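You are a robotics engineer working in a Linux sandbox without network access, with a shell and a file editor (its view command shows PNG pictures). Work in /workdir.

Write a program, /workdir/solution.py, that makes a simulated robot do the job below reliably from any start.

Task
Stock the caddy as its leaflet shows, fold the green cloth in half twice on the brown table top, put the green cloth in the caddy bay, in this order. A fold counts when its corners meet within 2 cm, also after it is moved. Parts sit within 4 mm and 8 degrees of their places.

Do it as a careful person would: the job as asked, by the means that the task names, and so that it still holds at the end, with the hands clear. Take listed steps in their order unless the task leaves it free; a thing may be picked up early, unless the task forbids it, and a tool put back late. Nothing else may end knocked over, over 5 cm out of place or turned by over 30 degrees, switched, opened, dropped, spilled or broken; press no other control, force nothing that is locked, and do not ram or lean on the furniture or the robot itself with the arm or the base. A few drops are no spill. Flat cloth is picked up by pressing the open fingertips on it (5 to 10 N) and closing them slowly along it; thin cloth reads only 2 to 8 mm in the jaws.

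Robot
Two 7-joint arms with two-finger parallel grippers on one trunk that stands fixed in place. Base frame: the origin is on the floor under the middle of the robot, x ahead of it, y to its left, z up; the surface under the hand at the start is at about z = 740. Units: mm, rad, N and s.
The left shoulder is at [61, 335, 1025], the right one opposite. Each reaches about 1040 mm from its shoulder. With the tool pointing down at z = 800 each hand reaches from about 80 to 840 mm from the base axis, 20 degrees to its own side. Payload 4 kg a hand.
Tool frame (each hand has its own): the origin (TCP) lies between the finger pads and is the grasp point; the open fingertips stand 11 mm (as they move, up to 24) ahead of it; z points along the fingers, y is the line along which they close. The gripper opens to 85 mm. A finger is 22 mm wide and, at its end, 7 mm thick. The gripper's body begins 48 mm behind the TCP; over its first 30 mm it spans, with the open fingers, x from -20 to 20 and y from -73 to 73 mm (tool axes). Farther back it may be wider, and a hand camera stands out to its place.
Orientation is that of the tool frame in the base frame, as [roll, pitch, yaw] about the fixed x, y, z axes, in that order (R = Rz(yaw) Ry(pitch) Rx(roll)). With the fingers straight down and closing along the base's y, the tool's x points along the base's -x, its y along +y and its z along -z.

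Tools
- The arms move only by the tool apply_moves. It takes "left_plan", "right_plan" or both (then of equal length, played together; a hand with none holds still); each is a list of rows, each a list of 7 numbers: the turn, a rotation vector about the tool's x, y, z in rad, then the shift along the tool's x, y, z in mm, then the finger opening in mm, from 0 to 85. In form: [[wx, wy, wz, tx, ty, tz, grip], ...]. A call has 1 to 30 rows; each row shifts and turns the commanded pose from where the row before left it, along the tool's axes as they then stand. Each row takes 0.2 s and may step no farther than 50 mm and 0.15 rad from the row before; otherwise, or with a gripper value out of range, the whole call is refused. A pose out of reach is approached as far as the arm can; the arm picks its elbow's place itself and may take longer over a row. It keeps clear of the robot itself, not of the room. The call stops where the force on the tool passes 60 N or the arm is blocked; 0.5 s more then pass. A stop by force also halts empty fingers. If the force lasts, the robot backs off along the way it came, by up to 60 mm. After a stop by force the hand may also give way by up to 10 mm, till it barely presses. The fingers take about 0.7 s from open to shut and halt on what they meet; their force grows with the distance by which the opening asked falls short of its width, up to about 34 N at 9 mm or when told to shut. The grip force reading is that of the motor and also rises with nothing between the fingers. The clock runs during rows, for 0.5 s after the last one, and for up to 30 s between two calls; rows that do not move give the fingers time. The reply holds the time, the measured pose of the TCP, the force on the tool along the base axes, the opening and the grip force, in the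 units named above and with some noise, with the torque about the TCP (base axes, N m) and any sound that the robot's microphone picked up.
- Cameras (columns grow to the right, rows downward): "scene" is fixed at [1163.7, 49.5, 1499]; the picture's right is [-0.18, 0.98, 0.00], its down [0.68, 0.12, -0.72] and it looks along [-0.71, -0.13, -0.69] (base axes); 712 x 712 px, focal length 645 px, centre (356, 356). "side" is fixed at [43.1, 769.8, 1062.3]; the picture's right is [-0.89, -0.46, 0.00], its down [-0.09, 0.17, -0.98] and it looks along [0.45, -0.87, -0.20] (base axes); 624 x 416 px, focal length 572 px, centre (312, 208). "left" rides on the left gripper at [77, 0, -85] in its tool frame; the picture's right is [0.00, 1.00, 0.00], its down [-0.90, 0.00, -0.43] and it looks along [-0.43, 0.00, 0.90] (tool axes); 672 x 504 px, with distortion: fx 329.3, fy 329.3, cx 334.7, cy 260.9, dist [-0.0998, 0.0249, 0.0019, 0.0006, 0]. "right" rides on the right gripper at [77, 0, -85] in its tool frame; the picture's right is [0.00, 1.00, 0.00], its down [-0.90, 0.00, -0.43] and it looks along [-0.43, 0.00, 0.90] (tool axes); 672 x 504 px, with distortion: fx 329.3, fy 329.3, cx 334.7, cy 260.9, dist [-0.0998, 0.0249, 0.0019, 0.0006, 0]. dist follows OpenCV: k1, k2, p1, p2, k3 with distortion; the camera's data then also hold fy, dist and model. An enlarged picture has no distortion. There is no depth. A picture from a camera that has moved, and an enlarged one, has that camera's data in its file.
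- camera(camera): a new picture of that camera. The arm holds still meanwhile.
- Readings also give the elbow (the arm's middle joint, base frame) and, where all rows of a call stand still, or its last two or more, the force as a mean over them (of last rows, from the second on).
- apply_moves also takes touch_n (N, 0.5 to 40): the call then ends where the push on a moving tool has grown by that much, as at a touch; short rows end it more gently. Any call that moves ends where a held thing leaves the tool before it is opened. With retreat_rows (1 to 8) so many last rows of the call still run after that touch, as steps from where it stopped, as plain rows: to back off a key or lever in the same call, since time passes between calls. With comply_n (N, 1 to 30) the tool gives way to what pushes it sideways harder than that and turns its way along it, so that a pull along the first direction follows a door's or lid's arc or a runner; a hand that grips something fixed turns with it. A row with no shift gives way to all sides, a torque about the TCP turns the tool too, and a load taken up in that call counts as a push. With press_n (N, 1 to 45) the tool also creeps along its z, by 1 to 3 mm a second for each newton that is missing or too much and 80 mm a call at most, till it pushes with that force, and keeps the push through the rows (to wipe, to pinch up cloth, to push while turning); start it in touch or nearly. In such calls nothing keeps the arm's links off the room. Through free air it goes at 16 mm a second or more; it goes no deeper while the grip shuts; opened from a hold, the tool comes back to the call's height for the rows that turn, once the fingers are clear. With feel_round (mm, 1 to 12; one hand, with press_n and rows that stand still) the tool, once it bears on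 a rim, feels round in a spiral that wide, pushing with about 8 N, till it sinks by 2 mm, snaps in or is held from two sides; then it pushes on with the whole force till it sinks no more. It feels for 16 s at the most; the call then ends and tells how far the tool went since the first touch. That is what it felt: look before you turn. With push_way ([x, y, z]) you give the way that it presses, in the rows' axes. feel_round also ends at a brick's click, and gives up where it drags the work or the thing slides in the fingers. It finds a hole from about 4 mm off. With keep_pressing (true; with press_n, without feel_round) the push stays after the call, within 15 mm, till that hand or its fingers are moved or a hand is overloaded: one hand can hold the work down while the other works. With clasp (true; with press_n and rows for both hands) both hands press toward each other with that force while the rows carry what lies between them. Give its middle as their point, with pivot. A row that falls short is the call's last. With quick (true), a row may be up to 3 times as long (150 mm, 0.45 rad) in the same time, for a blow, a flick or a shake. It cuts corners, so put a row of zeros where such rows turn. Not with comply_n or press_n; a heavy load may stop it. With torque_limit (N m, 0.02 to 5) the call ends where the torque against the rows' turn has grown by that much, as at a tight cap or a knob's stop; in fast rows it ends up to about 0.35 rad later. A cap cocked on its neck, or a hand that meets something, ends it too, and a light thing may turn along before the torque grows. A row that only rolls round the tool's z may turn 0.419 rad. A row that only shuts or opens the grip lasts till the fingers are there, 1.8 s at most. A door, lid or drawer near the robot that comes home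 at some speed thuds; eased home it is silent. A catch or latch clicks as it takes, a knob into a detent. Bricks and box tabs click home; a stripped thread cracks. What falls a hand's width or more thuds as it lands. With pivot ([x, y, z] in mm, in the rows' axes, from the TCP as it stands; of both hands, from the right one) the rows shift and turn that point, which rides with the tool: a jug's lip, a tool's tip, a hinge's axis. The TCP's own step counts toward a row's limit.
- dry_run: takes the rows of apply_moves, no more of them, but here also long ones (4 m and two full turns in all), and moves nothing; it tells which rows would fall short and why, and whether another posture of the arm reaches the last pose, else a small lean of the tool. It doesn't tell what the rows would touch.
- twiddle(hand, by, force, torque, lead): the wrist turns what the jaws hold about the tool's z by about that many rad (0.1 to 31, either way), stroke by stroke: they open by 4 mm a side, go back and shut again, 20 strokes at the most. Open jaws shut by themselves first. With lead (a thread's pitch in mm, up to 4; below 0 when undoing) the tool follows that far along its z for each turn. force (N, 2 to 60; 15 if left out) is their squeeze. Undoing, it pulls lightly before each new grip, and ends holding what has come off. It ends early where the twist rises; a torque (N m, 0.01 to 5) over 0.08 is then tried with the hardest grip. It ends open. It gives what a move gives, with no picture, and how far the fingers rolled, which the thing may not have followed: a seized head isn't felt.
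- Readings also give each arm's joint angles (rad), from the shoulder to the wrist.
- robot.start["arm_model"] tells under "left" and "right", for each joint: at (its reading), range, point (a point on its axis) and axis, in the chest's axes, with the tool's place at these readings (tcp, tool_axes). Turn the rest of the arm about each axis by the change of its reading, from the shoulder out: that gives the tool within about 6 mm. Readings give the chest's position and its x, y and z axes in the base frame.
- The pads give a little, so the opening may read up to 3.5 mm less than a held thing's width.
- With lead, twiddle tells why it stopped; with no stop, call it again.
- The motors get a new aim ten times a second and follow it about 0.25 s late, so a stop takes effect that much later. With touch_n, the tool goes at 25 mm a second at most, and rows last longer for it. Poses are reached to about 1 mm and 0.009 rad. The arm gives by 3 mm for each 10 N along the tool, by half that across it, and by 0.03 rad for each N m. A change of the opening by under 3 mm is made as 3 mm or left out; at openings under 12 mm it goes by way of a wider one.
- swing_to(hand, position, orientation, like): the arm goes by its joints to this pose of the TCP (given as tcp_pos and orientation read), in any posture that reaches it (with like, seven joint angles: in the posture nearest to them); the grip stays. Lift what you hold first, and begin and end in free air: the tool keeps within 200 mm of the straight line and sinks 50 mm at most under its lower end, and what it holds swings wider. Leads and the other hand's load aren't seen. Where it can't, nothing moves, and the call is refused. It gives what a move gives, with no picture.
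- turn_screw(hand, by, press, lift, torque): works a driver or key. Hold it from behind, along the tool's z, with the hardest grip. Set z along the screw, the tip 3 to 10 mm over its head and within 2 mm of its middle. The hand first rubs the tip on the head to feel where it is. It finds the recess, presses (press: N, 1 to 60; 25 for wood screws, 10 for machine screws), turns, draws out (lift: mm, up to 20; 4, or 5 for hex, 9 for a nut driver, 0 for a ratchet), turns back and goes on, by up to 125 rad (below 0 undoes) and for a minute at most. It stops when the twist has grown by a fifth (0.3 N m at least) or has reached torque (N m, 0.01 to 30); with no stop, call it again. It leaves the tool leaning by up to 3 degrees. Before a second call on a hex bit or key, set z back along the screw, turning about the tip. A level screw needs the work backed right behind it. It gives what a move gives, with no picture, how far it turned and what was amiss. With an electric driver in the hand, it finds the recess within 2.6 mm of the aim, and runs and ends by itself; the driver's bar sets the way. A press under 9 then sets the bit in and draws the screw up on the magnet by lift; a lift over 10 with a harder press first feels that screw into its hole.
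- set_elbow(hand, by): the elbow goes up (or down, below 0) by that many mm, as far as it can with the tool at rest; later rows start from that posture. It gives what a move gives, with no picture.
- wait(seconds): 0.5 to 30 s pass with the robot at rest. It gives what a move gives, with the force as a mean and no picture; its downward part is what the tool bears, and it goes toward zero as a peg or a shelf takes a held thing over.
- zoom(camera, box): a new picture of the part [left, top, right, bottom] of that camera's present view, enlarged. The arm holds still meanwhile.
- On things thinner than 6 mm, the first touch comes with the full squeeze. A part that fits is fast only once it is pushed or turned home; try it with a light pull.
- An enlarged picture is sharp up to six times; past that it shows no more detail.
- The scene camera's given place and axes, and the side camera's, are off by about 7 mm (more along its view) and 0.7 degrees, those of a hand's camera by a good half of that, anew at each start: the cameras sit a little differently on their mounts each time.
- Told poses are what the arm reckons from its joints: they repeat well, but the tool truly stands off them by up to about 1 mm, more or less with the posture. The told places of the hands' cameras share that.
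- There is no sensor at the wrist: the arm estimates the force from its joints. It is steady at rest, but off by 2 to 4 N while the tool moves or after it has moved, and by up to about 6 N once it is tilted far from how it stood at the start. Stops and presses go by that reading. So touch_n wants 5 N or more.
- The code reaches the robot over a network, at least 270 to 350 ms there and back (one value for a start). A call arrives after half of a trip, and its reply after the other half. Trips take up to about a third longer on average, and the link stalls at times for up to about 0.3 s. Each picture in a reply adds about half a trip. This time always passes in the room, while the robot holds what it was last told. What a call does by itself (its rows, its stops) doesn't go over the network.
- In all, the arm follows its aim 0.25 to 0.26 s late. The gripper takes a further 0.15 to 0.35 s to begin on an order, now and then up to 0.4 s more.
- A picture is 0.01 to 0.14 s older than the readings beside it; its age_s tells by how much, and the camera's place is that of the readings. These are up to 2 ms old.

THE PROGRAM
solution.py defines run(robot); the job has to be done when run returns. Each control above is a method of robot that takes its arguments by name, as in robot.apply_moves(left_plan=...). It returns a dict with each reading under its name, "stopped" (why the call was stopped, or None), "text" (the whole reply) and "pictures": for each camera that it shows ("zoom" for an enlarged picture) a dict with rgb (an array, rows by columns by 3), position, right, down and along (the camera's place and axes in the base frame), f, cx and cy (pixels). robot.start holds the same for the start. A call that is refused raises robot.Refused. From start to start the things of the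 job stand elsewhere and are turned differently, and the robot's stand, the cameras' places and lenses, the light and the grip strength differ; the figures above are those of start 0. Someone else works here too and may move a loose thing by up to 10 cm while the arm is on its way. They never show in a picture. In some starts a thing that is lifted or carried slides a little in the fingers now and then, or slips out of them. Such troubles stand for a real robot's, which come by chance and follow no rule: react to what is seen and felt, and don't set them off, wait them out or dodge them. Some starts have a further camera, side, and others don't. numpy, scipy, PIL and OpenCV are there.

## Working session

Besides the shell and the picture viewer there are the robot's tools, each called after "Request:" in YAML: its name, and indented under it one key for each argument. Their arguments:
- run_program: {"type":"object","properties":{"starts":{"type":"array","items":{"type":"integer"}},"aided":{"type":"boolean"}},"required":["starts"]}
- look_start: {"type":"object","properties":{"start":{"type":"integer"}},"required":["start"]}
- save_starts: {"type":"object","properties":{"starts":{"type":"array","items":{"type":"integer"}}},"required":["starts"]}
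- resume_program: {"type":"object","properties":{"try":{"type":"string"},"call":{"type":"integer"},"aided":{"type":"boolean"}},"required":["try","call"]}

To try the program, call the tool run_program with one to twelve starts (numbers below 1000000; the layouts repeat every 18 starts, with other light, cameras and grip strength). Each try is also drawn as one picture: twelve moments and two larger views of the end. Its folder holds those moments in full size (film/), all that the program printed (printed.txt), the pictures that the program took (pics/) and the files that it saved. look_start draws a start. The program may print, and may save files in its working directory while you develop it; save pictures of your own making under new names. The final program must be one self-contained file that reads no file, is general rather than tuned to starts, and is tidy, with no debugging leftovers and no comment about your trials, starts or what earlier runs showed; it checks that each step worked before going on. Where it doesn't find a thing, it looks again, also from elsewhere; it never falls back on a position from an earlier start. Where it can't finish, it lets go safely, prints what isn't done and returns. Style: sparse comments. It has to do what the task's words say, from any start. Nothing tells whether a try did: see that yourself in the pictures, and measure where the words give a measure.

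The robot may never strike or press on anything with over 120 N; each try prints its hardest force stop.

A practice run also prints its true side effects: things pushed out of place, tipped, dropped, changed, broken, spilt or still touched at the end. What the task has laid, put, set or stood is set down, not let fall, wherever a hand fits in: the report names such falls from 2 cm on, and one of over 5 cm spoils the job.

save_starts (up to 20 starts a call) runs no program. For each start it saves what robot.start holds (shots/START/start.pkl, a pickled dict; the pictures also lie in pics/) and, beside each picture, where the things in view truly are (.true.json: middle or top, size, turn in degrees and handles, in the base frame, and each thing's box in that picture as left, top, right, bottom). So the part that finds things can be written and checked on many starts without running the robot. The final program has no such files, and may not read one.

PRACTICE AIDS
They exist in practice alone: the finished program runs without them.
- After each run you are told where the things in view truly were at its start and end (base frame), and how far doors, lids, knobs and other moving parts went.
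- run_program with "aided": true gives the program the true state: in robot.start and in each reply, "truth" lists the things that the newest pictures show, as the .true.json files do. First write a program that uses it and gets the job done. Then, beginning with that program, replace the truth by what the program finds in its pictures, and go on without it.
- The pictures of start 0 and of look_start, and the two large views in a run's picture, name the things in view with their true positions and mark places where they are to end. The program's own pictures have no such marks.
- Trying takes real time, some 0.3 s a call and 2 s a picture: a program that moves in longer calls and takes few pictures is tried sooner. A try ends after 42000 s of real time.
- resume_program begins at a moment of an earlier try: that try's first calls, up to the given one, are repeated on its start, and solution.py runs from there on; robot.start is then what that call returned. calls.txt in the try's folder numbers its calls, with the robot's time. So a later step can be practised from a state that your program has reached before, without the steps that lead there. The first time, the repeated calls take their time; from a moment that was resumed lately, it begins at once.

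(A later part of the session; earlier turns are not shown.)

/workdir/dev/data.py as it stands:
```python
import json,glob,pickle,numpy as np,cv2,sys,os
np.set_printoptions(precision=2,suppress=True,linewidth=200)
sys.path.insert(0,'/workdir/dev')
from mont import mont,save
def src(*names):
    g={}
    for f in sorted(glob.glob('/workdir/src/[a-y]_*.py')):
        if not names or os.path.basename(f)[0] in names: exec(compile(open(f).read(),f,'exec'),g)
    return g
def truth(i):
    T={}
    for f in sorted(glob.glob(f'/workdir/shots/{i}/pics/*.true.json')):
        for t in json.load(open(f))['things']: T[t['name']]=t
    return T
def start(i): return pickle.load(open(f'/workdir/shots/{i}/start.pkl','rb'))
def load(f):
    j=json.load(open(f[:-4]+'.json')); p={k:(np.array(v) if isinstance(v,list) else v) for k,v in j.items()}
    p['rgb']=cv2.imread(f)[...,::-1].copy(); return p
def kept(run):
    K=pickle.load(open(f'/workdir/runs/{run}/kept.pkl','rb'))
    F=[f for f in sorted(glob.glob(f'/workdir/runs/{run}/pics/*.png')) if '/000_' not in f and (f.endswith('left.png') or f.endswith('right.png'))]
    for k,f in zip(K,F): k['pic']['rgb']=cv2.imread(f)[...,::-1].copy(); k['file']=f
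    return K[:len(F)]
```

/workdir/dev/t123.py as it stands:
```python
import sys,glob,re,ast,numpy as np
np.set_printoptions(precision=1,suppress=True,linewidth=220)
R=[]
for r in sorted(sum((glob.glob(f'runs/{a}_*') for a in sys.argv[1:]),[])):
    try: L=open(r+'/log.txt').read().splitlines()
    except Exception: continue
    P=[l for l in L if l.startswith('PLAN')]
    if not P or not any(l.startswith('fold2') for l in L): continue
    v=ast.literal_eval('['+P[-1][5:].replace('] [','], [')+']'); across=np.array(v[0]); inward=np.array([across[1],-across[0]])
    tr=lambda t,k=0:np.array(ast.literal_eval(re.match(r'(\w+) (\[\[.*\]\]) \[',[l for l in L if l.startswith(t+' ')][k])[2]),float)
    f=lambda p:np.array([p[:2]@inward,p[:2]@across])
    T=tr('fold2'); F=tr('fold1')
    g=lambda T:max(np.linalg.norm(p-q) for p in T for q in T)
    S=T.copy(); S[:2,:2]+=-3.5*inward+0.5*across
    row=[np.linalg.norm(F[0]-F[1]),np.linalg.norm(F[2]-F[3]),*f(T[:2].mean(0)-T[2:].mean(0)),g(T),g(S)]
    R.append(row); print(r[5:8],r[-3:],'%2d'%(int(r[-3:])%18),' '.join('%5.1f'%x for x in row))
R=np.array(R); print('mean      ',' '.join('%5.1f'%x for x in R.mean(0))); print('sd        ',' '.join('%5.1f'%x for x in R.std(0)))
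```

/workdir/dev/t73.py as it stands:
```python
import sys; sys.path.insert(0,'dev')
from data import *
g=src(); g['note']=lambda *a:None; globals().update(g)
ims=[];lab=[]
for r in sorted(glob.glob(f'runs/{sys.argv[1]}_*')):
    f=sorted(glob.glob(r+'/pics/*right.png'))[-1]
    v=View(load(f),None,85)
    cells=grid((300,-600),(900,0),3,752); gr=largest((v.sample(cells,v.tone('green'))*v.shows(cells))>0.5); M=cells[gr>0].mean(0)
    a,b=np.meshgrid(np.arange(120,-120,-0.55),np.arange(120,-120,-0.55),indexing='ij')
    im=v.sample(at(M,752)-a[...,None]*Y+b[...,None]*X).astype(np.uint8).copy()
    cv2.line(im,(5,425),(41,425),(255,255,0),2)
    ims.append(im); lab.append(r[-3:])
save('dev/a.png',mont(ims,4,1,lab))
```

Request:
run_program:
  starts: [487,498,548,551,490,536,589,502,495,504,546,563]
  aided: true

```text
start 487: the program ran to its end; ended at 368 s after 163 calls; force stops 0; side effects: none; picture: runs/063_start487/film.png
truly, at the start (base frame, mm): blue caddy middle [617.0, -214.0, 773.0], turned -86.0 degrees; filler tub middle [536.0, -36.0, 761.0], turned -29.0 degrees; roller sleeve middle [692.0, -16.0, 778.0], turned 94.0 degrees; stain bottle middle [608.0, -17.0, 773.0], turned 150.0 degrees; green cloth middle [673.0, 227.0, 742.0], its own corners [[555.0, 15.0, 741.0], [810.0, 69.0, 741.0], [796.0, 417.0, 742.0], [495.0, 374.0, 741.0]], 99% lying open; brown table top top [780.0, 325.0, 740.0], turned -90.0 degrees; caddy bay top [652.0, -211.0, 746.0], turned -86.0 degrees; white mailer right inner wall middle [590.0, 487.0, 741.0], turned to 0.0 degrees (shut 90.0, open 0.0); white mailer right wall top middle [590.0, 519.0, 741.0], turned to 0.0 degrees (shut 90.0, open 0.0); white mailer right front ear middle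 [505.0, 560.0, 741.0], turned to -0.0 degrees (shut 90.0, open 0.0); white mailer right outer wall middle [590.0, 552.0, 741.0], turned to -0.0 degrees (shut 90.0, open 0.0)
truly, at the end (base frame, mm): blue caddy middle [617.0, -214.0, 773.0], turned -86.0 degrees; filler tub middle [485.0, -163.0, 767.0], turned -101.0 degrees; roller sleeve middle [490.0, -230.0, 800.0], turned 69.0 degrees; stain bottle middle [495.0, -286.0, 779.0], turned -145.0 degrees; green cloth middle [658.0, -216.0, 751.0], its own corners [[750.0, -139.0, 748.0], [739.0, -143.0, 752.0], [740.0, -139.0, 747.0], [739.0, -140.0, 749.0]], 27% lying open; brown table top top [780.0, 325.0, 740.0], turned -90.0 degrees; caddy bay top [652.0, -211.0, 746.0], turned -86.0 degrees; white mailer right front ear middle [505.0, 560.0, 741.0], turned to -0.0 degrees (shut 90.0, open 0.0); white mailer right inner wall middle [590.0, 487.0, 741.0], turned to 0.0 degrees (shut 90.0, open 0.0); white mailer right wall top middle [590.0, 519.0, 741.0], turned to 0.0 degrees (shut 90.0, open 0.0); white mailer right outer wall middle [590.0, 552.0, 741.0], turned to -0.0 degrees (shut 90.0, open 0.0); white mailer front wall middle [504.0, 670.0, 741.0], turned to 0.0 degrees (shut 90.0, open 0.0); white mailer middle [590.0, 670.0, 741.0], turned -90.0 degrees; white mailer right back ear middle [675.0, 560.0, 741.0], turned to 0.0 degrees (shut 90.0, open 0.0); white mailer left front ear middle [505.0, 780.0, 741.0], turned to -0.0 degrees (shut 90.0, open 0.0); white mailer back wall middle [676.0, 670.0, 741.0], turned to -0.0 degrees (shut 90.0, open 0.0)
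truly, parts that move: white mailer right inner wall turns from 90 (shut) to 0 (open) degrees: 0 at the start, 0 to 0 on the way, 0 at the end; white mailer right wall top turns from 90 (shut) to 0 (open) degrees: 0 at the start, 0 to 0 on the way, 0 at the end; white mailer right front ear turns from 90 (shut) to 0 (open) degrees: -0 at the start, -0 to -0 on the way, -0 at the end; white mailer right outer wall turns from 90 (shut) to 0 (open) degrees: -0 at the start, -0 to -0 on the way, -0 at the end; white mailer front wall turns from 90 (shut) to 0 (open) degrees: 0 at the start, 0 to 0 on the way, 0 at the end; white mailer right back ear turns from 90 (shut) to 0 (open) degrees: 0 at the start, 0 to 0 on the way, 0 at the end; white mailer back wall turns from 90 (shut) to 0 (open) degrees: -0 at the start, -0 to -0 on the way, -0 at the end; white mailer left front ear turns from 90 (shut) to 0 (open) degrees: -0 at the start, -0 to -0 on the way, -0 at the end

start 498: the program ran to its end; ended at 311 s after 143 calls; force stops 0; side effects: none; picture: runs/063_start498/film.png
truly, at the start (base frame, mm): blue caddy middle [587.0, -319.0, 773.0], turned -94.0 degrees; filler tub middle [425.0, -130.0, 761.0], turned 13.0 degrees; roller sleeve middle [685.0, -116.0, 778.0], turned 152.0 degrees; stain bottle middle [605.0, -160.0, 773.0], turned -123.0 degrees; green cloth middle [539.0, 150.0, 741.0], its own corners [[426.0, -71.0, 741.0], [722.0, -1.0, 741.0], [646.0, 356.0, 741.0], [350.0, 285.0, 741.0]], 100% lying open; brown table top top [680.0, 225.0, 740.0], turned -90.0 degrees; caddy bay top [622.0, -321.0, 746.0], turned -94.0 degrees; white mailer right inner wall middle [490.0, 387.0, 741.0], turned to 0.0 degrees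 (shut 90.0, open 0.0); white mailer right wall top middle [490.0, 419.0, 741.0], turned to 0.0 degrees (shut 90.0, open 0.0)
truly, at the end (base frame, mm): blue caddy middle [586.0, -319.0, 773.0], turned -94.0 degrees; filler tub middle [464.0, -250.0, 767.0], turned -44.0 degrees; roller sleeve middle [459.0, -315.0, 800.0], turned 135.0 degrees; stain bottle middle [455.0, -373.0, 779.0], turned -51.0 degrees; green cloth middle [637.0, -331.0, 755.0], its own corners [[724.0, -247.0, 747.0], [714.0, -253.0, 753.0], [720.0, -261.0, 747.0], [716.0, -261.0, 748.0]], 26% lying open; brown table top top [680.0, 225.0, 740.0], turned -90.0 degrees; caddy bay top [621.0, -321.0, 746.0], turned -94.0 degrees; white mailer right front ear middle [405.0, 460.0, 741.0], turned to -0.0 degrees (shut 90.0, open 0.0); white mailer front wall middle [404.0, 570.0, 741.0], turned to 0.0 degrees (shut 90.0, open 0.0); white mailer right outer wall middle [490.0, 452.0, 741.0], turned to -0.0 degrees (shut 90.0, open 0.0); white mailer right wall top middle [490.0, 419.0, 741.0], turned to 0.0 degrees (shut 90.0, open 0.0); white mailer middle [490.0, 570.0, 741.0], turned -90.0 degrees; white mailer right inner wall middle [490.0, 387.0, 741.0], turned to 0.0 degrees (shut 90.0, open 0.0); white mailer right back ear middle [575.0, 460.0, 741.0], turned to 0.0 degrees (shut 90.0, open 0.0); white mailer back wall middle [576.0, 570.0, 741.0], turned to -0.0 degrees (shut 90.0, open 0.0)
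truly, parts that move: white mailer right inner wall turns from 90 (shut) to 0 (open) degrees: 0 at the start, 0 to 0 on the way, 0 at the end; white mailer right wall top turns from 90 (shut) to 0 (open) degrees: 0 at the start, 0 to 0 on the way, 0 at the end; white mailer right front ear turns from 90 (shut) to 0 (open) degrees: -0 at the start, -0 to -0 on the way, -0 at the end; white mailer front wall turns from 90 (shut) to 0 (open) degrees: 0 at the start, 0 to 0 on the way, 0 at the end; white mailer right outer wall turns from 90 (shut) to 0 (open) degrees: -0 at the start, -0 to -0 on the way, -0 at the end; white mailer right back ear turns from 90 (shut) to 0 (open) degrees: 0 at the start, 0 to 0 on the way, 0 at the end; white mailer back wall turns from 90 (shut) to 0 (open) degrees: -0 at the start, -0 to -0 on the way, -0 at the end; white mailer right lid wing turns from 90 (shut) to 0 (open) degrees: 0 at the start, 0 to 0 on the way, 0 at the end

start 548: the program ran to its end; ended at 303 s after 144 calls; force stops 0; side effects: none; picture: runs/063_start548/film.png
truly, at the start (base frame, mm): blue caddy middle [556.0, -333.0, 773.0], turned -90.0 degrees; filler tub middle [455.0, -171.0, 761.0], turned -71.0 degrees; roller sleeve middle [569.0, -161.0, 778.0], turned -18.0 degrees; stain bottle middle [690.0, -115.0, 773.0], turned -45.0 degrees; green cloth middle [534.0, 130.0, 741.0], its own corners [[397.0, -77.0, 741.0], [700.0, -40.0, 741.0], [664.0, 323.0, 741.0], [361.0, 286.0, 741.0]], 100% lying open; brown table top top [680.0, 225.0, 740.0], turned -90.0 degrees; caddy bay top [591.0, -334.0, 746.0], turned -90.0 degrees; white mailer right inner wall middle [490.0, 387.0, 741.0], turned to 0.0 degrees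 (shut 90.0, open 0.0); leaflet middle [844.0, -114.0, 873.0], turned -90.0 degrees
truly, at the end (base frame, mm): blue caddy middle [556.0, -333.0, 773.0], turned -90.0 degrees; filler tub middle [430.0, -273.0, 767.0], turned -139.0 degrees; roller sleeve middle [429.0, -338.0, 800.0], turned -34.0 degrees; stain bottle middle [428.0, -396.0, 779.0], turned -44.0 degrees; green cloth middle [601.0, -341.0, 754.0], its own corners [[684.0, -251.0, 747.0], [674.0, -258.0, 753.0], [676.0, -261.0, 747.0], [671.0, -262.0, 748.0]], 25% lying open; brown table top top [680.0, 225.0, 740.0], turned -90.0 degrees; caddy bay top [591.0, -334.0, 746.0], turned -90.0 degrees; white mailer right front ear middle [405.0, 460.0, 741.0], turned to -0.0 degrees (shut 90.0, open 0.0); white mailer right inner wall middle [490.0, 387.0, 741.0], turned to 0.0 degrees (shut 90.0, open 0.0); white mailer left front ear middle [405.0, 680.0, 741.0], turned to -0.0 degrees (shut 90.0, open 0.0); touch-up paint pot middle [420.0, 835.0, 755.0], turned -90.0 degrees
truly, parts that move: white mailer right inner wall turns from 90 (shut) to 0 (open) degrees: 0 at the start, 0 to 0 on the way, 0 at the end; white mailer right front ear turns from 90 (shut) to 0 (open) degrees: -0 at the start, -0 to -0 on the way, -0 at the end; white mailer front wall turns from 90 (shut) to 0 (open) degrees: 0 at the start, 0 to 0 on the way, 0 at the end; white mailer right outer wall turns from 90 (shut) to 0 (open) degrees: -0 at the start, -0 to -0 on the way, -0 at the end; white mailer right wall top turns from 90 (shut) to 0 (open) degrees: 0 at the start, 0 to 0 on the way, 0 at the end; white mailer right back ear turns from 90 (shut) to 0 (open) degrees: 0 at the start, 0 to 0 on the way, 0 at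 the end; white mailer left front ear turns from 90 (shut) to 0 (open) degrees: -0 at the start, -0 to -0 on the way, -0 at the end; white mailer back wall turns from 90 (shut) to 0 (open) degrees: -0 at the start, -0 to -0 on the way, -0 at the end

start 551: the program ran to its end; ended at 312 s after 152 calls; force stops 0; side effects: none; picture: runs/063_start551/film.png
truly, at the start (base frame, mm): blue caddy middle [550.0, -361.0, 773.0], turned -89.0 degrees; filler tub middle [467.0, -205.0, 761.0], turned -88.0 degrees; roller sleeve middle [606.0, -198.0, 778.0], turned -101.0 degrees; stain bottle middle [400.0, -214.0, 773.0], turned 140.0 degrees; green cloth middle [550.0, 95.0, 741.0], its own corners [[424.0, -119.0, 741.0], [724.0, -66.0, 741.0], [670.0, 294.0, 741.0], [369.0, 242.0, 741.0]], 100% lying open; brown table top top [680.0, 175.0, 740.0], turned -90.0 degrees; caddy bay top [585.0, -360.0, 746.0], turned -89.0 degrees; leaflet middle [874.0, -163.0, 873.0], turned -93.0 degrees
truly, at the end (base frame, mm): blue caddy middle [550.0, -361.0, 773.0], turned -89.0 degrees; filler tub middle [421.0, -303.0, 767.0], turned -155.0 degrees; roller sleeve middle [422.0, -370.0, 800.0], turned -114.0 degrees; stain bottle middle [423.0, -426.0, 779.0], turned 164.0 degrees; green cloth middle [592.0, -365.0, 754.0], its own corners [[684.0, -295.0, 747.0], [668.0, -289.0, 751.0], [670.0, -280.0, 747.0], [660.0, -281.0, 749.0]], 27% lying open; brown table top top [680.0, 175.0, 740.0], turned -90.0 degrees; caddy bay top [585.0, -360.0, 746.0], turned -89.0 degrees; white mailer front wall middle [404.0, 520.0, 741.0], turned to 0.0 degrees (shut 90.0, open 0.0); white mailer right front ear middle [405.0, 410.0, 741.0],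 turned to -0.0 degrees (shut 90.0, open 0.0); white mailer middle [490.0, 520.0, 741.0], turned -90.0 degrees; white mailer right outer wall middle [490.0, 402.0, 741.0], turned to -0.0 degrees (shut 90.0, open 0.0); white mailer left front ear middle [405.0, 630.0, 741.0], turned to -0.0 degrees (shut 90.0, open 0.0); white mailer right wall top middle [490.0, 369.0, 741.0], turned to 0.0 degrees (shut 90.0, open 0.0); white mailer right inner wall middle [490.0, 337.0, 741.0], turned to 0.0 degrees (shut 90.0, open 0.0); white mailer left outer wall middle [490.0, 638.0, 741.0], turned to -0.0 degrees (shut 90.0, open 0.0); white mailer back wall middle [576.0, 520.0, 741.0], turned to -0.0 degrees (shut 90.0, open 0.0)
truly, parts that move: white mailer front wall turns from 90 (shut) to 0 (open) degrees: 0 at the start, 0 to 0 on the way, 0 at the end; white mailer right front ear turns from 90 (shut) to 0 (open) degrees: -0 at the start, -0 to -0 on the way, -0 at the end; white mailer right outer wall turns from 90 (shut) to 0 (open) degrees: -0 at the start, -0 to -0 on the way, -0 at the end; white mailer left front ear turns from 90 (shut) to 0 (open) degrees: -0 at the start, -0 to -0 on the way, -0 at the end; white mailer right wall top turns from 90 (shut) to 0 (open) degrees: 0 at the start, 0 to 0 on the way, 0 at the end; white mailer right inner wall turns from 90 (shut) to 0 (open) degrees: 0 at the start, 0 to 0 on the way, 0 at the end; white mailer left outer wall turns from 90 (shut) to 0 (open) degrees: -0 at the start, -0 to -0 on the way, -0 at the end; white mailer back wall turns from 90 (shut) to 0 (open) degrees: -0 at the start, -0 to -0 on the way, -0 at the end

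start 490: the program ran to its end; ended at 324 s after 144 calls; force stops 0; side effects: none; picture: runs/063_start490/film.png
truly, at the start (base frame, mm): blue caddy middle [513.0, -364.0, 773.0], turned -91.0 degrees; filler tub middle [706.0, -125.0, 761.0], turned 80.0 degrees; roller sleeve middle [653.0, -205.0, 778.0], turned -27.0 degrees; stain bottle middle [496.0, -170.0, 773.0], turned 81.0 degrees; green cloth middle [586.0, 98.0, 741.0], its own corners [[415.0, -83.0, 741.0], [719.0, -98.0, 741.0], [746.0, 266.0, 741.0], [441.0, 281.0, 741.0]], 100% lying open; brown table top top [680.0, 175.0, 740.0], turned -90.0 degrees; caddy bay top [548.0, -364.0, 746.0], turned -91.0 degrees; white mailer right inner wall middle [490.0, 337.0, 741.0], turned to 0.0 degrees (shut 90.0, open 0.0); white mailer right wall top middle [490.0, 369.0, 741.0], turned to 0.0 degrees (shut 90.0, open 0.0)
truly, at the end (base frame, mm): blue caddy middle [513.0, -364.0, 773.0], turned -91.0 degrees; filler tub middle [386.0, -302.0, 767.0], turned -93.0 degrees; roller sleeve middle [385.0, -368.0, 800.0], turned -162.0 degrees; stain bottle middle [385.0, -425.0, 779.0], turned 132.0 degrees; green cloth middle [555.0, -371.0, 753.0], its own corners [[643.0, -287.0, 747.0], [632.0, -291.0, 751.0], [633.0, -292.0, 747.0], [628.0, -293.0, 748.0]], 26% lying open; brown table top top [680.0, 175.0, 740.0], turned -90.0 degrees; caddy bay top [548.0, -364.0, 746.0], turned -91.0 degrees; white mailer front wall middle [404.0, 520.0, 741.0], turned to 0.0 degrees (shut 90.0, open 0.0); white mailer right front ear middle [405.0, 410.0, 741.0], turned to -0.0 degrees (shut 90.0, open 0.0); white mailer middle [490.0, 520.0, 741.0], turned -90.0 degrees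; white mailer right outer wall middle [490.0, 402.0, 741.0], turned to -0.0 degrees (shut 90.0, open 0.0); white mailer left front ear middle [405.0, 630.0, 741.0], turned to -0.0 degrees (shut 90.0, open 0.0); white mailer right wall top middle [490.0, 369.0, 741.0], turned to 0.0 degrees (shut 90.0, open 0.0); white mailer right inner wall middle [490.0, 337.0, 741.0], turned to 0.0 degrees (shut 90.0, open 0.0); white mailer left outer wall middle [490.0, 638.0, 741.0], turned to -0.0 degrees (shut 90.0, open 0.0); white mailer back wall middle [576.0, 520.0, 741.0], turned to -0.0 degrees (shut 90.0, open 0.0)
truly, parts that move: white mailer right inner wall turns from 90 (shut) to 0 (open) degrees: 0 at the start, 0 to 0 on the way, 0 at the end; white mailer right wall top turns from 90 (shut) to 0 (open) degrees: 0 at the start, 0 to 0 on the way, 0 at the end; white mailer front wall turns from 90 (shut) to 0 (open) degrees: 0 at the start, 0 to 0 on the way, 0 at the end; white mailer right front ear turns from 90 (shut) to 0 (open) degrees: -0 at the start, -0 to -0 on the way, -0 at the end; white mailer right outer wall turns from 90 (shut) to 0 (open) degrees: -0 at the start, -0 to -0 on the way, -0 at the end; white mailer back wall turns from 90 (shut) to 0 (open) degrees: -0 at the start, -0 to -0 on the way, -0 at the end; white mailer right back ear turns from 90 (shut) to 0 (open) degrees: 0 at the start, 0 to 0 on the way, 0 at the end; white mailer left back ear turns from 90 (shut) to 0 (open) degrees: 0 at the start, 0 to 0 on the way, 0 at the end

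start 536: the program ran to its end; ended at 304 s after 144 calls; force stops 0; side effects: none; picture: runs/063_start536/film.png
truly, at the start (base frame, mm): blue caddy middle [668.0, -265.0, 773.0], turned -90.0 degrees; filler tub middle [498.0, -110.0, 761.0], turned -163.0 degrees; roller sleeve middle [829.0, -106.0, 778.0], turned -6.0 degrees; stain bottle middle [622.0, -122.0, 773.0], turned 12.0 degrees; green cloth middle [609.0, 202.0, 741.0], its own corners [[465.0, 0.0, 741.0], [769.0, 27.0, 741.0], [745.0, 391.0, 741.0], [441.0, 364.0, 741.0]], 100% lying open; brown table top top [780.0, 275.0, 740.0], turned -90.0 degrees; caddy bay top [703.0, -266.0, 746.0], turned -90.0 degrees; white mailer right inner wall middle [590.0, 437.0, 741.0], turned to 0.0 degrees (shut 90.0, open 0.0); white mailer right wall top middle [590.0, 469.0, 741.0], turned to 0.0 degrees (shut 90.0, open 0.0)
truly, at the end (base frame, mm): blue caddy middle [668.0, -265.0, 773.0], turned -90.0 degrees; filler tub middle [542.0, -204.0, 767.0], turned 113.0 degrees; roller sleeve middle [540.0, -270.0, 800.0], turned -22.0 degrees; stain bottle middle [540.0, -327.0, 779.0], turned 5.0 degrees; green cloth middle [716.0, -272.0, 756.0], its own corners [[804.0, -191.0, 747.0], [794.0, -196.0, 752.0], [792.0, -195.0, 747.0], [787.0, -196.0, 749.0]], 24% lying open; brown table top top [780.0, 275.0, 740.0], turned -90.0 degrees; caddy bay top [703.0, -266.0, 746.0], turned -90.0 degrees; white mailer right front ear middle [505.0, 510.0, 741.0], turned to -0.0 degrees (shut 90.0, open 0.0); white mailer front wall middle [504.0, 620.0, 741.0], turned to 0.0 degrees (shut 90.0, open 0.0); white mailer right wall top middle [590.0, 469.0, 741.0], turned to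 0.0 degrees (shut 90.0, open 0.0); white mailer right outer wall middle [590.0, 502.0, 741.0], turned to -0.0 degrees (shut 90.0, open 0.0); white mailer right inner wall middle [590.0, 437.0, 741.0], turned to 0.0 degrees (shut 90.0, open 0.0); white mailer middle [590.0, 620.0, 741.0], turned -90.0 degrees; white mailer left front ear middle [505.0, 730.0, 741.0], turned to -0.0 degrees (shut 90.0, open 0.0); white mailer right back ear middle [674.0, 510.0, 741.0], turned to 0.0 degrees (shut 90.0, open 0.0); white mailer back wall middle [676.0, 620.0, 741.0], turned to -0.0 degrees (shut 90.0, open 0.0)
truly, parts that move: white mailer right inner wall turns from 90 (shut) to 0 (open) degrees: 0 at the start, 0 to 0 on the way, 0 at the end; white mailer right wall top turns from 90 (shut) to 0 (open) degrees: 0 at the start, 0 to 0 on the way, 0 at the end; white mailer right front ear turns from 90 (shut) to 0 (open) degrees: -0 at the start, -0 to -0 on the way, -0 at the end; white mailer front wall turns from 90 (shut) to 0 (open) degrees: 0 at the start, 0 to 0 on the way, 0 at the end; white mailer right outer wall turns from 90 (shut) to 0 (open) degrees: -0 at the start, -0 to -0 on the way, -0 at the end; white mailer left front ear turns from 90 (shut) to 0 (open) degrees: -0 at the start, -0 to -0 on the way, -0 at the end; white mailer right back ear turns from 90 (shut) to 0 (open) degrees: 0 at the start, 0 to 0 on the way, 0 at the end; white mailer back wall turns from 90 (shut) to 0 (open) degrees: -0 at the start, -0 to -0 on the way, -0 at the end

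start 589: the program ran to its end; ended at 324 s after 152 calls; force stops 0; side effects: none; picture: runs/063_start589/film.png
truly, at the start (base frame, mm): blue caddy middle [600.0, -366.0, 773.0], turned -93.0 degrees; filler tub middle [566.0, -213.0, 761.0], turned -97.0 degrees; roller sleeve middle [642.0, -174.0, 778.0], turned 138.0 degrees; stain bottle middle [476.0, -198.0, 773.0], turned 135.0 degrees; green cloth middle [586.0, 109.0, 741.0], its own corners [[454.0, -101.0, 741.0], [756.0, -57.0, 741.0], [711.0, 305.0, 741.0], [409.0, 261.0, 741.0]], 100% lying open; brown table top top [730.0, 175.0, 740.0], turned -90.0 degrees; caddy bay top [635.0, -368.0, 746.0], turned -93.0 degrees; white mailer right inner wall middle [540.0, 337.0, 741.0], turned to 0.0 degrees (shut 90.0, open 0.0)
truly, at the end (base frame, mm): blue caddy middle [600.0, -366.0, 773.0], turned -93.0 degrees; filler tub middle [477.0, -299.0, 767.0], turned 163.0 degrees; roller sleeve middle [471.0, -365.0, 800.0], turned 119.0 degrees; stain bottle middle [470.0, -422.0, 779.0], turned -176.0 degrees; green cloth middle [645.0, -372.0, 751.0], its own corners [[739.0, -295.0, 748.0], [728.0, -299.0, 752.0], [731.0, -301.0, 747.0], [725.0, -300.0, 748.0]], 27% lying open; brown table top top [730.0, 175.0, 740.0], turned -90.0 degrees; caddy bay top [635.0, -368.0, 746.0], turned -93.0 degrees; white mailer front wall middle [454.0, 520.0, 741.0], turned to 0.0 degrees (shut 90.0, open 0.0); white mailer right front ear middle [455.0, 410.0, 741.0], turned to -0.0 degrees (shut 90.0, open 0.0); white mailer middle [540.0, 520.0, 741.0], turned -90.0 degrees; white mailer left front ear middle [455.0, 630.0, 741.0], turned to -0.0 degrees (shut 90.0, open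 0.0); white mailer right outer wall middle [540.0, 402.0, 741.0], turned to -0.0 degrees (shut 90.0, open 0.0); white mailer right wall top middle [540.0, 369.0, 741.0], turned to 0.0 degrees (shut 90.0, open 0.0); white mailer right inner wall middle [540.0, 337.0, 741.0], turned to 0.0 degrees (shut 90.0, open 0.0); white mailer left outer wall middle [540.0, 638.0, 741.0], turned to -0.0 degrees (shut 90.0, open 0.0); white mailer back wall middle [626.0, 520.0, 741.0], turned to -0.0 degrees (shut 90.0, open 0.0)
truly, parts that move: white mailer right inner wall turns from 90 (shut) to 0 (open) degrees: 0 at the start, 0 to 0 on the way, 0 at the end; white mailer front wall turns from 90 (shut) to 0 (open) degrees: 0 at the start, 0 to 0 on the way, 0 at the end; white mailer right front ear turns from 90 (shut) to 0 (open) degrees: -0 at the start, -0 to -0 on the way, -0 at the end; white mailer right outer wall turns from 90 (shut) to 0 (open) degrees: -0 at the start, -0 to -0 on the way, -0 at the end; white mailer right wall top turns from 90 (shut) to 0 (open) degrees: 0 at the start, 0 to 0 on the way, 0 at the end; white mailer left outer wall turns from 90 (shut) to 0 (open) degrees: -0 at the start, -0 to -0 on the way, -0 at the end; white mailer back wall turns from 90 (shut) to 0 (open) degrees: -0 at the start, -0 to -0 on the way, -0 at the end; white mailer right back ear turns from 90 (shut) to 0 (open) degrees: 0 at the start, 0 to 0 on the way, 0 at the end

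start 502: the program ran to its end; ended at 325 s after 145 calls; force stops 0; side effects: none; picture: runs/063_start502/film.png
truly, at the start (base frame, mm): blue caddy middle [568.0, -298.0, 773.0], turned -94.0 degrees; filler tub middle [510.0, -130.0, 761.0], turned 78.0 degrees; roller sleeve middle [750.0, -70.0, 778.0], turned -169.0 degrees; stain bottle middle [730.0, -134.0, 773.0], turned -177.0 degrees; green cloth middle [586.0, 166.0, 741.0], its own corners [[452.0, -43.0, 741.0], [754.0, -1.0, 741.0], [712.0, 361.0, 741.0], [411.0, 318.0, 741.0]], 100% lying open; brown table top top [730.0, 225.0, 740.0], turned -90.0 degrees; caddy bay top [603.0, -301.0, 746.0], turned -94.0 degrees; white mailer right inner wall middle [540.0, 387.0, 741.0], turned to 0.0 degrees (shut 90.0, open 0.0); white mailer right wall top middle [540.0, 419.0, 741.0], turned to 0.0 degrees (shut 90.0, open 0.0)
truly, at the end (base frame, mm): blue caddy middle [568.0, -298.0, 773.0], turned -94.0 degrees; filler tub middle [445.0, -231.0, 767.0], turned -1.0 degrees; roller sleeve middle [440.0, -297.0, 800.0], turned 23.0 degrees; stain bottle middle [436.0, -353.0, 779.0], turned 104.0 degrees; green cloth middle [614.0, -309.0, 756.0], its own corners [[700.0, -229.0, 747.0], [690.0, -234.0, 752.0], [689.0, -232.0, 747.0], [684.0, -234.0, 748.0]], 23% lying open; brown table top top [730.0, 225.0, 740.0], turned -90.0 degrees; caddy bay top [603.0, -301.0, 746.0], turned -94.0 degrees; white mailer right front ear middle [455.0, 460.0, 741.0], turned to -0.0 degrees (shut 90.0, open 0.0); white mailer front wall middle [454.0, 570.0, 741.0], turned to 0.0 degrees (shut 90.0, open 0.0); white mailer right outer wall middle [540.0, 452.0, 741.0], turned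 to -0.0 degrees (shut 90.0, open 0.0); white mailer right wall top middle [540.0, 419.0, 741.0], turned to 0.0 degrees (shut 90.0, open 0.0); white mailer middle [540.0, 570.0, 741.0], turned -90.0 degrees; white mailer right inner wall middle [540.0, 387.0, 741.0], turned to 0.0 degrees (shut 90.0, open 0.0); white mailer left front ear middle [455.0, 680.0, 741.0], turned to -0.0 degrees (shut 90.0, open 0.0); white mailer right back ear middle [624.0, 460.0, 741.0], turned to 0.0 degrees (shut 90.0, open 0.0); white mailer back wall middle [626.0, 570.0, 741.0], turned to -0.0 degrees (shut 90.0, open 0.0)
truly, parts that move: white mailer right inner wall turns from 90 (shut) to 0 (open) degrees: 0 at the start, 0 to 0 on the way, 0 at the end; white mailer right wall top turns from 90 (shut) to 0 (open) degrees: 0 at the start, 0 to 0 on the way, 0 at the end; white mailer right front ear turns from 90 (shut) to 0 (open) degrees: -0 at the start, -0 to -0 on the way, -0 at the end; white mailer front wall turns from 90 (shut) to 0 (open) degrees: 0 at the start, 0 to 0 on the way, 0 at the end; white mailer right outer wall turns from 90 (shut) to 0 (open) degrees: -0 at the start, -0 to -0 on the way, -0 at the end; white mailer left front ear turns from 90 (shut) to 0 (open) degrees: -0 at the start, -0 to -0 on the way, -0 at the end; white mailer right back ear turns from 90 (shut) to 0 (open) degrees: 0 at the start, 0 to 0 on the way, 0 at the end; white mailer back wall turns from 90 (shut) to 0 (open) degrees: -0 at the start, -0 to -0 on the way, -0 at the end

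start 495: the program ran to its end; ended at 301 s after 142 calls; force stops 0; side effects: none; picture: runs/063_start495/film.png
truly, at the start (base frame, mm): blue caddy middle [604.0, -321.0, 773.0], turned -92.0 degrees; filler tub middle [782.0, -122.0, 761.0], turned 38.0 degrees; roller sleeve middle [479.0, -118.0, 778.0], turned 3.0 degrees; stain bottle middle [594.0, -117.0, 773.0], turned 131.0 degrees; green cloth middle [594.0, 123.0, 741.0], its own corners [[485.0, -100.0, 741.0], [780.0, -24.0, 741.0], [697.0, 331.0, 741.0], [402.0, 255.0, 741.0]], 100% lying open; brown table top top [730.0, 225.0, 740.0], turned -90.0 degrees; caddy bay top [639.0, -322.0, 746.0], turned -92.0 degrees; white mailer right inner wall middle [540.0, 387.0, 741.0], turned to 0.0 degrees (shut 90.0, open 0.0); white mailer right wall top middle [540.0, 419.0, 741.0], turned to 0.0 degrees (shut 90.0, open 0.0); white mailer right outer wall middle [540.0, 452.0, 741.0], turned to -0.0 degrees (shut 90.0, open 0.0); white mailer right front ear middle [455.0, 460.0, 741.0], turned to -0.0 degrees (shut 90.0, open 0.0); white mailer right back ear middle [624.0, 460.0, 741.0], turned to 0.0 degrees (shut 90.0, open 0.0)
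truly, at the end (base frame, mm): blue caddy middle [604.0, -321.0, 773.0], turned -92.0 degrees; filler tub middle [478.0, -256.0, 767.0], turned -9.0 degrees; roller sleeve middle [475.0, -322.0, 800.0], turned -29.0 degrees; stain bottle middle [474.0, -378.0, 779.0], turned -178.0 degrees; green cloth middle [650.0, -333.0, 754.0], its own corners [[737.0, -248.0, 748.0], [727.0, -252.0, 751.0], [729.0, -259.0, 747.0], [724.0, -259.0, 748.0]], 25% lying open; brown table top top [730.0, 225.0, 740.0], turned -90.0 degrees; caddy bay top [639.0, -322.0, 746.0], turned -92.0 degrees; white mailer right front ear middle [455.0, 460.0, 741.0], turned to -0.0 degrees (shut 90.0, open 0.0); white mailer front wall middle [454.0, 570.0, 741.0], turned to 0.0 degrees (shut 90.0, open 0.0); white mailer right outer wall middle [540.0, 452.0, 741.0], turned to -0.0 degrees (shut 90.0, open 0.0); white mailer right wall top middle [540.0, 419.0, 741.0], turned to 0.0 degrees (shut 90.0, open 0.0); white mailer middle [540.0, 570.0, 741.0], turned -90.0 degrees; white mailer right inner wall middle [540.0, 387.0, 741.0], turned to 0.0 degrees (shut 90.0, open 0.0); white mailer right back ear middle [624.0, 460.0, 741.0], turned to 0.0 degrees (shut 90.0, open 0.0); white mailer back wall middle [626.0, 570.0, 741.0], turned to -0.0 degrees (shut 90.0, open 0.0); white mailer right lid wing middle [711.0, 472.0, 741.0], turned to 0.0 degrees (shut 90.0, open 0.0)
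truly, parts that move: white mailer right inner wall turns from 90 (shut) to 0 (open) degrees: 0 at the start, 0 to 0 on the way, 0 at the end; white mailer right wall top turns from 90 (shut) to 0 (open) degrees: 0 at the start, 0 to 0 on the way, 0 at the end; white mailer right outer wall turns from 90 (shut) to 0 (open) degrees: -0 at the start, -0 to -0 on the way, -0 at the end; white mailer right front ear turns from 90 (shut) to 0 (open) degrees: -0 at the start, -0 to -0 on the way, -0 at the end; white mailer right back ear turns from 90 (shut) to 0 (open) degrees: 0 at the start, 0 to 0 on the way, 0 at the end; white mailer front wall turns from 90 (shut) to 0 (open) degrees: 0 at the start, 0 to 0 on the way, 0 at the end; white mailer back wall turns from 90 (shut) to 0 (open) degrees: -0 at the start, -0 to -0 on the way, -0 at the end; white mailer left back ear turns from 90 (shut) to 0 (open) degrees: 0 at the start, 0 to 0 on the way, 0 at the end

start 504: the program ran to its end; ended at 318 s after 144 calls; force stops 0; side effects: none; picture: runs/063_start504/film.png
truly, at the start (base frame, mm): blue caddy middle [570.0, -308.0, 773.0], turned -90.0 degrees; filler tub middle [717.0, -26.0, 761.0], turned 116.0 degrees; roller sleeve middle [703.0, -115.0, 778.0], turned -26.0 degrees; stain bottle middle [401.0, -156.0, 773.0], turned 150.0 degrees; green cloth middle [547.0, 122.0, 741.0], its own corners [[386.0, -67.0, 741.0], [691.0, -67.0, 741.0], [699.0, 298.0, 741.0], [394.0, 298.0, 741.0]], 100% lying open; brown table top top [680.0, 225.0, 740.0], turned -90.0 degrees; caddy bay top [605.0, -308.0, 746.0], turned -90.0 degrees; white mailer right inner wall middle [490.0, 387.0, 741.0], turned to 0.0 degrees (shut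 90.0, open 0.0); white mailer right wall top middle [490.0, 419.0, 741.0], turned to 0.0 degrees (shut 90.0, open 0.0); white mailer right outer wall middle [490.0, 452.0, 741.0], turned to -0.0 degrees (shut 90.0, open 0.0); white mailer right back ear middle [574.0, 460.0, 741.0], turned to 0.0 degrees (shut 90.0, open 0.0); white mailer right front ear middle [405.0, 460.0, 741.0], turned to -0.0 degrees (shut 90.0, open 0.0); white mailer right lid wing middle [661.0, 472.0, 741.0], turned to 0.0 degrees (shut 90.0, open 0.0)
truly, at the end (base frame, mm): blue caddy middle [570.0, -308.0, 773.0], turned -90.0 degrees; filler tub middle [442.0, -249.0, 767.0], turned -78.0 degrees; roller sleeve middle [443.0, -315.0, 800.0], turned -101.0 degrees; stain bottle middle [443.0, -372.0, 779.0], turned -151.0 degrees; green cloth middle [618.0, -316.0, 754.0], its own corners [[703.0, -228.0, 747.0], [691.0, -234.0, 752.0], [692.0, -234.0, 747.0], [685.0, -235.0, 748.0]], 27% lying open; brown table top top [680.0, 225.0, 740.0], turned -90.0 degrees; caddy bay top [605.0, -308.0, 746.0], turned -90.0 degrees; white mailer right front ear middle [405.0, 460.0, 741.0], turned to -0.0 degrees (shut 90.0, open 0.0); white mailer front wall middle [404.0, 570.0, 741.0], turned to 0.0 degrees (shut 90.0, open 0.0); white mailer right outer wall middle [490.0, 452.0, 741.0], turned to -0.0 degrees (shut 90.0, open 0.0); white mailer right wall top middle [490.0, 419.0, 741.0], turned to 0.0 degrees (shut 90.0, open 0.0); white mailer middle [490.0, 570.0, 741.0], turned -90.0 degrees; white mailer right inner wall middle [490.0, 387.0, 741.0], turned to 0.0 degrees (shut 90.0, open 0.0); white mailer left front ear middle [405.0, 680.0, 741.0], turned to -0.0 degrees (shut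 90.0, open 0.0); white mailer left outer wall middle [490.0, 688.0, 741.0], turned to -0.0 degrees (shut 90.0, open 0.0); white mailer left wall top middle [490.0, 721.0, 741.0], turned to 0.0 degrees (shut 90.0, open 0.0)
truly, parts that move: white mailer right inner wall turns from 90 (shut) to 0 (open) degrees: 0 at the start, 0 to 0 on the way, 0 at the end; white mailer right wall top turns from 90 (shut) to 0 (open) degrees: 0 at the start, 0 to 0 on the way, 0 at the end; white mailer right outer wall turns from 90 (shut) to 0 (open) degrees: -0 at the start, -0 to -0 on the way, -0 at the end; white mailer right back ear turns from 90 (shut) to 0 (open) degrees: 0 at the start, 0 to 0 on the way, 0 at the end; white mailer right front ear turns from 90 (shut) to 0 (open) degrees: -0 at the start, -0 to -0 on the way, -0 at the end; white mailer right lid wing turns from 90 (shut) to 0 (open) degrees: 0 at the start, 0 to 0 on the way, 0 at the end; white mailer front wall turns from 90 (shut) to 0 (open) degrees: 0 at the start, 0 to 0 on the way, 0 at the end; white mailer left front ear turns from 90 (shut) to 0 (open) degrees: -0 at the start, -0 to -0 on the way, -0 at the end

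start 546: the program ran to its end; ended at 347 s after 161 calls; force stops 0; side effects: none; picture: runs/063_start546/film.png
truly, at the start (base frame, mm): blue caddy middle [521.0, -358.0, 773.0], turned -84.0 degrees; filler tub middle [379.0, -185.0, 761.0], turned -3.0 degrees; roller sleeve middle [668.0, -192.0, 778.0], turned 33.0 degrees; stain bottle middle [540.0, -196.0, 773.0], turned -97.0 degrees; green cloth middle [526.0, 93.0, 741.0], its own corners [[371.0, -101.0, 741.0], [676.0, -91.0, 741.0], [672.0, 274.0, 741.0], [367.0, 264.0, 741.0]], 100% lying open; brown table top top [680.0, 175.0, 740.0], turned -90.0 degrees; caddy bay top [556.0, -354.0, 746.0], turned -84.0 degrees; white mailer right inner wall middle [490.0, 337.0, 741.0], turned to 0.0 degrees (shut 90.0, open 0.0); leaflet middle [855.0, -109.0, 873.0], turned -98.0 degrees; white mailer right wall top middle [490.0, 369.0, 741.0], turned to 0.0 degrees (shut 90.0, open 0.0)
truly, at the end (base frame, mm): blue caddy middle [522.0, -358.0, 773.0], turned -84.0 degrees; filler tub middle [388.0, -313.0, 767.0], turned -68.0 degrees; roller sleeve middle [395.0, -378.0, 800.0], turned -35.0 degrees; stain bottle middle [401.0, -435.0, 779.0], turned -18.0 degrees; green cloth middle [569.0, -367.0, 755.0], its own corners [[646.0, -274.0, 747.0], [632.0, -278.0, 753.0], [634.0, -286.0, 747.0], [629.0, -286.0, 748.0]], 24% lying open; brown table top top [680.0, 175.0, 740.0], turned -90.0 degrees; caddy bay top [556.0, -354.0, 746.0], turned -84.0 degrees; white mailer front wall middle [404.0, 520.0, 741.0], turned to 0.0 degrees (shut 90.0, open 0.0); white mailer right front ear middle [405.0, 410.0, 741.0], turned to -0.0 degrees (shut 90.0, open 0.0); white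 mailer middle [490.0, 520.0, 741.0], turned -90.0 degrees; white mailer right outer wall middle [490.0, 402.0, 741.0], turned to -0.0 degrees (shut 90.0, open 0.0); white mailer left front ear middle [405.0, 630.0, 741.0], turned to -0.0 degrees (shut 90.0, open 0.0); white mailer right wall top middle [490.0, 369.0, 741.0], turned to 0.0 degrees (shut 90.0, open 0.0); white mailer right inner wall middle [490.0, 337.0, 741.0], turned to 0.0 degrees (shut 90.0, open 0.0); white mailer left outer wall middle [490.0, 638.0, 741.0], turned to -0.0 degrees (shut 90.0, open 0.0); white mailer back wall middle [576.0, 520.0, 741.0], turned to -0.0 degrees (shut 90.0, open 0.0)
truly, parts that move: white mailer right inner wall turns from 90 (shut) to 0 (open) degrees: 0 at the start, 0 to 0 on the way, 0 at the end; white mailer right wall top turns from 90 (shut) to 0 (open) degrees: 0 at the start, 0 to 0 on the way, 0 at the end; white mailer front wall turns from 90 (shut) to 0 (open) degrees: 0 at the start, 0 to 0 on the way, 0 at the end; white mailer right front ear turns from 90 (shut) to 0 (open) degrees: -0 at the start, -0 to -0 on the way, -0 at the end; white mailer right outer wall turns from 90 (shut) to 0 (open) degrees: -0 at the start, -0 to -0 on the way, -0 at the end; white mailer left front ear turns from 90 (shut) to 0 (open) degrees: -0 at the start, -0 to -0 on the way, -0 at the end; white mailer left outer wall turns from 90 (shut) to 0 (open) degrees: -0 at the start, -0 to -0 on the way, -0 at the end; white mailer back wall turns from 90 (shut) to 0 (open) degrees: -0 at the start, -0 to -0 on the way, -0 at the end

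start 563: the program ran to its end; ended at 454 s after 220 calls; force stops 0; side effects: none; picture: runs/063_start563/film.png
truly, at the start (base frame, mm): blue caddy middle [610.0, -221.0, 773.0], turned -94.0 degrees; filler tub middle [632.0, -48.0, 761.0], turned -83.0 degrees; roller sleeve middle [514.0, -35.0, 778.0], turned -174.0 degrees; stain bottle middle [711.0, -20.0, 773.0], turned -94.0 degrees; green cloth middle [572.0, 241.0, 741.0], its own corners [[412.0, 51.0, 741.0], [717.0, 53.0, 741.0], [723.0, 418.0, 741.0], [418.0, 415.0, 741.0]], 100% lying open; brown table top top [730.0, 325.0, 740.0], turned -90.0 degrees; caddy bay top [645.0, -223.0, 746.0], turned -94.0 degrees; white mailer right inner wall middle [540.0, 487.0, 741.0], turned to 0.0 degrees (shut 90.0, open 0.0); white mailer right wall top middle [540.0, 519.0, 741.0], turned to 0.0 degrees (shut 90.0, open 0.0); white mailer right outer wall middle [540.0, 552.0, 741.0], turned to -0.0 degrees (shut 90.0, open 0.0); white mailer right front ear middle [455.0, 560.0, 741.0], turned to -0.0 degrees (shut 90.0, open 0.0)
truly, at the end (base frame, mm): blue caddy middle [610.0, -221.0, 773.0], turned -94.0 degrees; filler tub middle [487.0, -153.0, 767.0], turned 5.0 degrees; roller sleeve middle [482.0, -219.0, 800.0], turned 175.0 degrees; stain bottle middle [479.0, -275.0, 779.0], turned -56.0 degrees; green cloth middle [658.0, -232.0, 755.0], its own corners [[747.0, -156.0, 747.0], [741.0, -160.0, 752.0], [735.0, -158.0, 747.0], [730.0, -159.0, 749.0]], 26% lying open; brown table top top [730.0, 325.0, 740.0], turned -90.0 degrees; caddy bay top [645.0, -223.0, 746.0], turned -94.0 degrees; white mailer right front ear middle [455.0, 560.0, 741.0],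 turned to -0.0 degrees (shut 90.0, open 0.0); white mailer right inner wall middle [540.0, 487.0, 741.0], turned to 0.0 degrees (shut 90.0, open 0.0); white mailer right wall top middle [540.0, 519.0, 741.0], turned to 0.0 degrees (shut 90.0, open 0.0); white mailer right outer wall middle [540.0, 552.0, 741.0], turned to -0.0 degrees (shut 90.0, open 0.0); white mailer front wall middle [454.0, 670.0, 741.0], turned to 0.0 degrees (shut 90.0, open 0.0); white mailer middle [540.0, 670.0, 741.0], turned -90.0 degrees; white mailer right back ear middle [624.0, 560.0, 741.0], turned to 0.0 degrees (shut 90.0, open 0.0); white mailer left front ear middle [455.0, 780.0, 741.0], turned to -0.0 degrees (shut 90.0, open 0.0); white mailer back wall middle [626.0, 670.0, 741.0], turned to -0.0 degrees (shut 90.0, open 0.0)
truly, parts that move: white mailer right inner wall turns from 90 (shut) to 0 (open) degrees: 0 at the start, 0 to 0 on the way, 0 at the end; white mailer right wall top turns from 90 (shut) to 0 (open) degrees: 0 at the start, 0 to 0 on the way, 0 at the end; white mailer right outer wall turns from 90 (shut) to 0 (open) degrees: -0 at the start, -0 to -0 on the way, -0 at the end; white mailer right front ear turns from 90 (shut) to 0 (open) degrees: -0 at the start, -0 to -0 on the way, -0 at the end; white mailer front wall turns from 90 (shut) to 0 (open) degrees: 0 at the start, 0 to 0 on the way, 0 at the end; white mailer right back ear turns from 90 (shut) to 0 (open) degrees: 0 at the start, 0 to 0 on the way, 0 at the end; white mailer left front ear turns from 90 (shut) to 0 (open) degrees: -0 at the start, -0 to -0 on the way, -0 at the end; white mailer back wall turns from 90 (shut) to 0 (open) degrees: -0 at the start, -0 to -0 on the way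, -0 at the end
```

```bash
cd /workdir; cp dev/final_062.py solution.py; for s in 487 498 548 551 490 536 589 502 495 504 546 563; do echo $s $(grep -E "^VAR" runs/063_start$s/log.txt | tail -1) $(grep -E "^DRAG|^  seen" runs/063_start$s/log.txt | tr '\n' ' '); done; python3 dev/t123.py 063; python3 dev/t111.py 063; python3 dev/t73.py 063
```

```text
487 VAR 1 0 seen [[ 2.5 -2.8 0. ] DRAG 0.9 0.2 11.3
498 VAR 12 0 seen [[ 5. -11.6 0. ] DRAG -0.5 -0.8 10.9
548 VAR 8 0 seen [[ 2.4 -8.6 0. ] DRAG 3.2 0.9 10.1 DRAG2 5.0 0.9
551 VAR 11 0 seen [[ 2.4 -5.3 0. ] DRAG 3.5 -0.9 10.8 DRAG2 8.2 -3.5
490 VAR 4 1 seen [[ 3.7 -9.8 0. ] DRAG 0.7 0.4 10.5
536 VAR 14 1 seen [[ 3.7 -10. 0. ] DRAG 3.7 -0.4 11.1 DRAG2 5.8 -0.9
589 VAR 13 1 seen [[ 4.1 -11.5 0. ] DRAG 4.2 -1.2 9.9 DRAG2 6.0 -1.7
502 VAR 16 1 seen [[ 3.5 -11.8 0. ] DRAG 2.7 0.6 9.9 DRAG2 3.7 1.3
495 VAR 9 2 seen [[ 2. -8.5 0. ] DRAG -0.2 -0.0 10.9
504 VAR 0 2 seen [[ 2.3 -5.6 0. ] DRAG 0.6 0.8 10.9
546 VAR 6 2 seen [[ 1.9 -8.5 0. ] DRAG -0.6 1.0 10.9
563 VAR 5 2 seen [[ 5.3 -13.7 0. ] DRAG -0.2 0.4 10.4
063 487  1   7.3   4.6  -7.3  -4.8  12.4  15.5
063 490  4  11.0   6.5 -10.5  -0.7  14.0  17.5
063 495  9   9.9   6.8 -13.6  -0.3  18.1  21.6
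063 498 12  11.9   7.3 -12.8   0.8  15.5  19.1
063 502 16   9.5   6.6  -9.4   1.6  12.8  16.2
063 504  0  10.0   5.5  -8.1  -0.3  12.0  15.4
063 536 14   9.5   6.4  -9.8   0.9  12.2  15.7
063 546  6  10.6   6.8 -14.6  -0.7  17.1  20.6
063 548  8  10.0   6.8 -12.2   0.2  15.3  18.8
063 551 11  16.1  12.8   5.4   4.0  19.1  17.9
063 563  5   9.2   6.8 -13.9  -1.7  18.0  21.4
063 589 13   9.9   6.8  -9.1  -0.0  13.0  16.5
mean        10.4   7.0  -9.7  -0.1  15.0  18.0
sd           2.0   1.9   5.1   2.0   2.5   2.2
063 487  1  23.5  12.4   1.8   4.9  -0.3  11.0   3.9  -1.3  -3.3  11.2   0.9  -1.1
063 490  4  11.8  16.2  -2.5   7.4  -3.8  15.7  -1.1  -0.8  -2.4  11.5   0.3  -5.1
063 495  9  13.8  17.0  -8.6   6.2 -10.0  13.8  -7.1  -1.5  -3.2  10.3  -0.4  -5.0
063 498 12  33.0  16.2 -10.8   2.1 -13.1   9.4  -8.6  -5.1  -4.9  10.6  -0.4  -4.0
063 502 16  12.2  16.8   0.0   8.6  -2.1  16.6   2.1   0.6  -3.1  10.7   1.1  -5.3
063 504  0   8.8  19.3  -1.7   9.0  -3.3  19.0  -0.2  -1.0  -3.5  13.0  -0.4  -7.1
063 536 14  10.8  17.8  -1.1   9.6  -3.4  17.4   1.2   1.9  -4.0  10.4   0.5  -5.1
063 546  6  12.2  20.8  -7.8   9.8  -7.4  19.5  -8.2   0.1  -0.4  14.6  -1.2  -4.8
063 548  8   7.5  17.1  -6.2   6.4  -9.1  14.4  -3.2  -1.6  -5.6  10.9   0.3  -5.1
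063 551 11  22.8  27.9  12.5   9.9  16.2  22.6   8.8  -2.8   7.5  15.4   0.0 -10.0
063 563  5  28.8  17.4   0.6  11.5  -1.4  17.2   2.6   5.8  -3.4   6.4   0.5  -5.1
063 589 13  14.0  14.9  -3.4   5.5  -4.8  14.1  -2.0  -3.0  -3.9  11.0  -1.1  -6.0
           crease own   u     s  | inner     | outer     | c0-c1     | c3-c2
            16.6  17.8  -2.3   7.6  -3.5  15.9  -1.0  -0.7  -2.5  11.3   0.0  -5.3
             7.9   3.6   5.8   2.5   7.0   3.5   5.0   2.6   3.3   2.2   0.7   2.0
```

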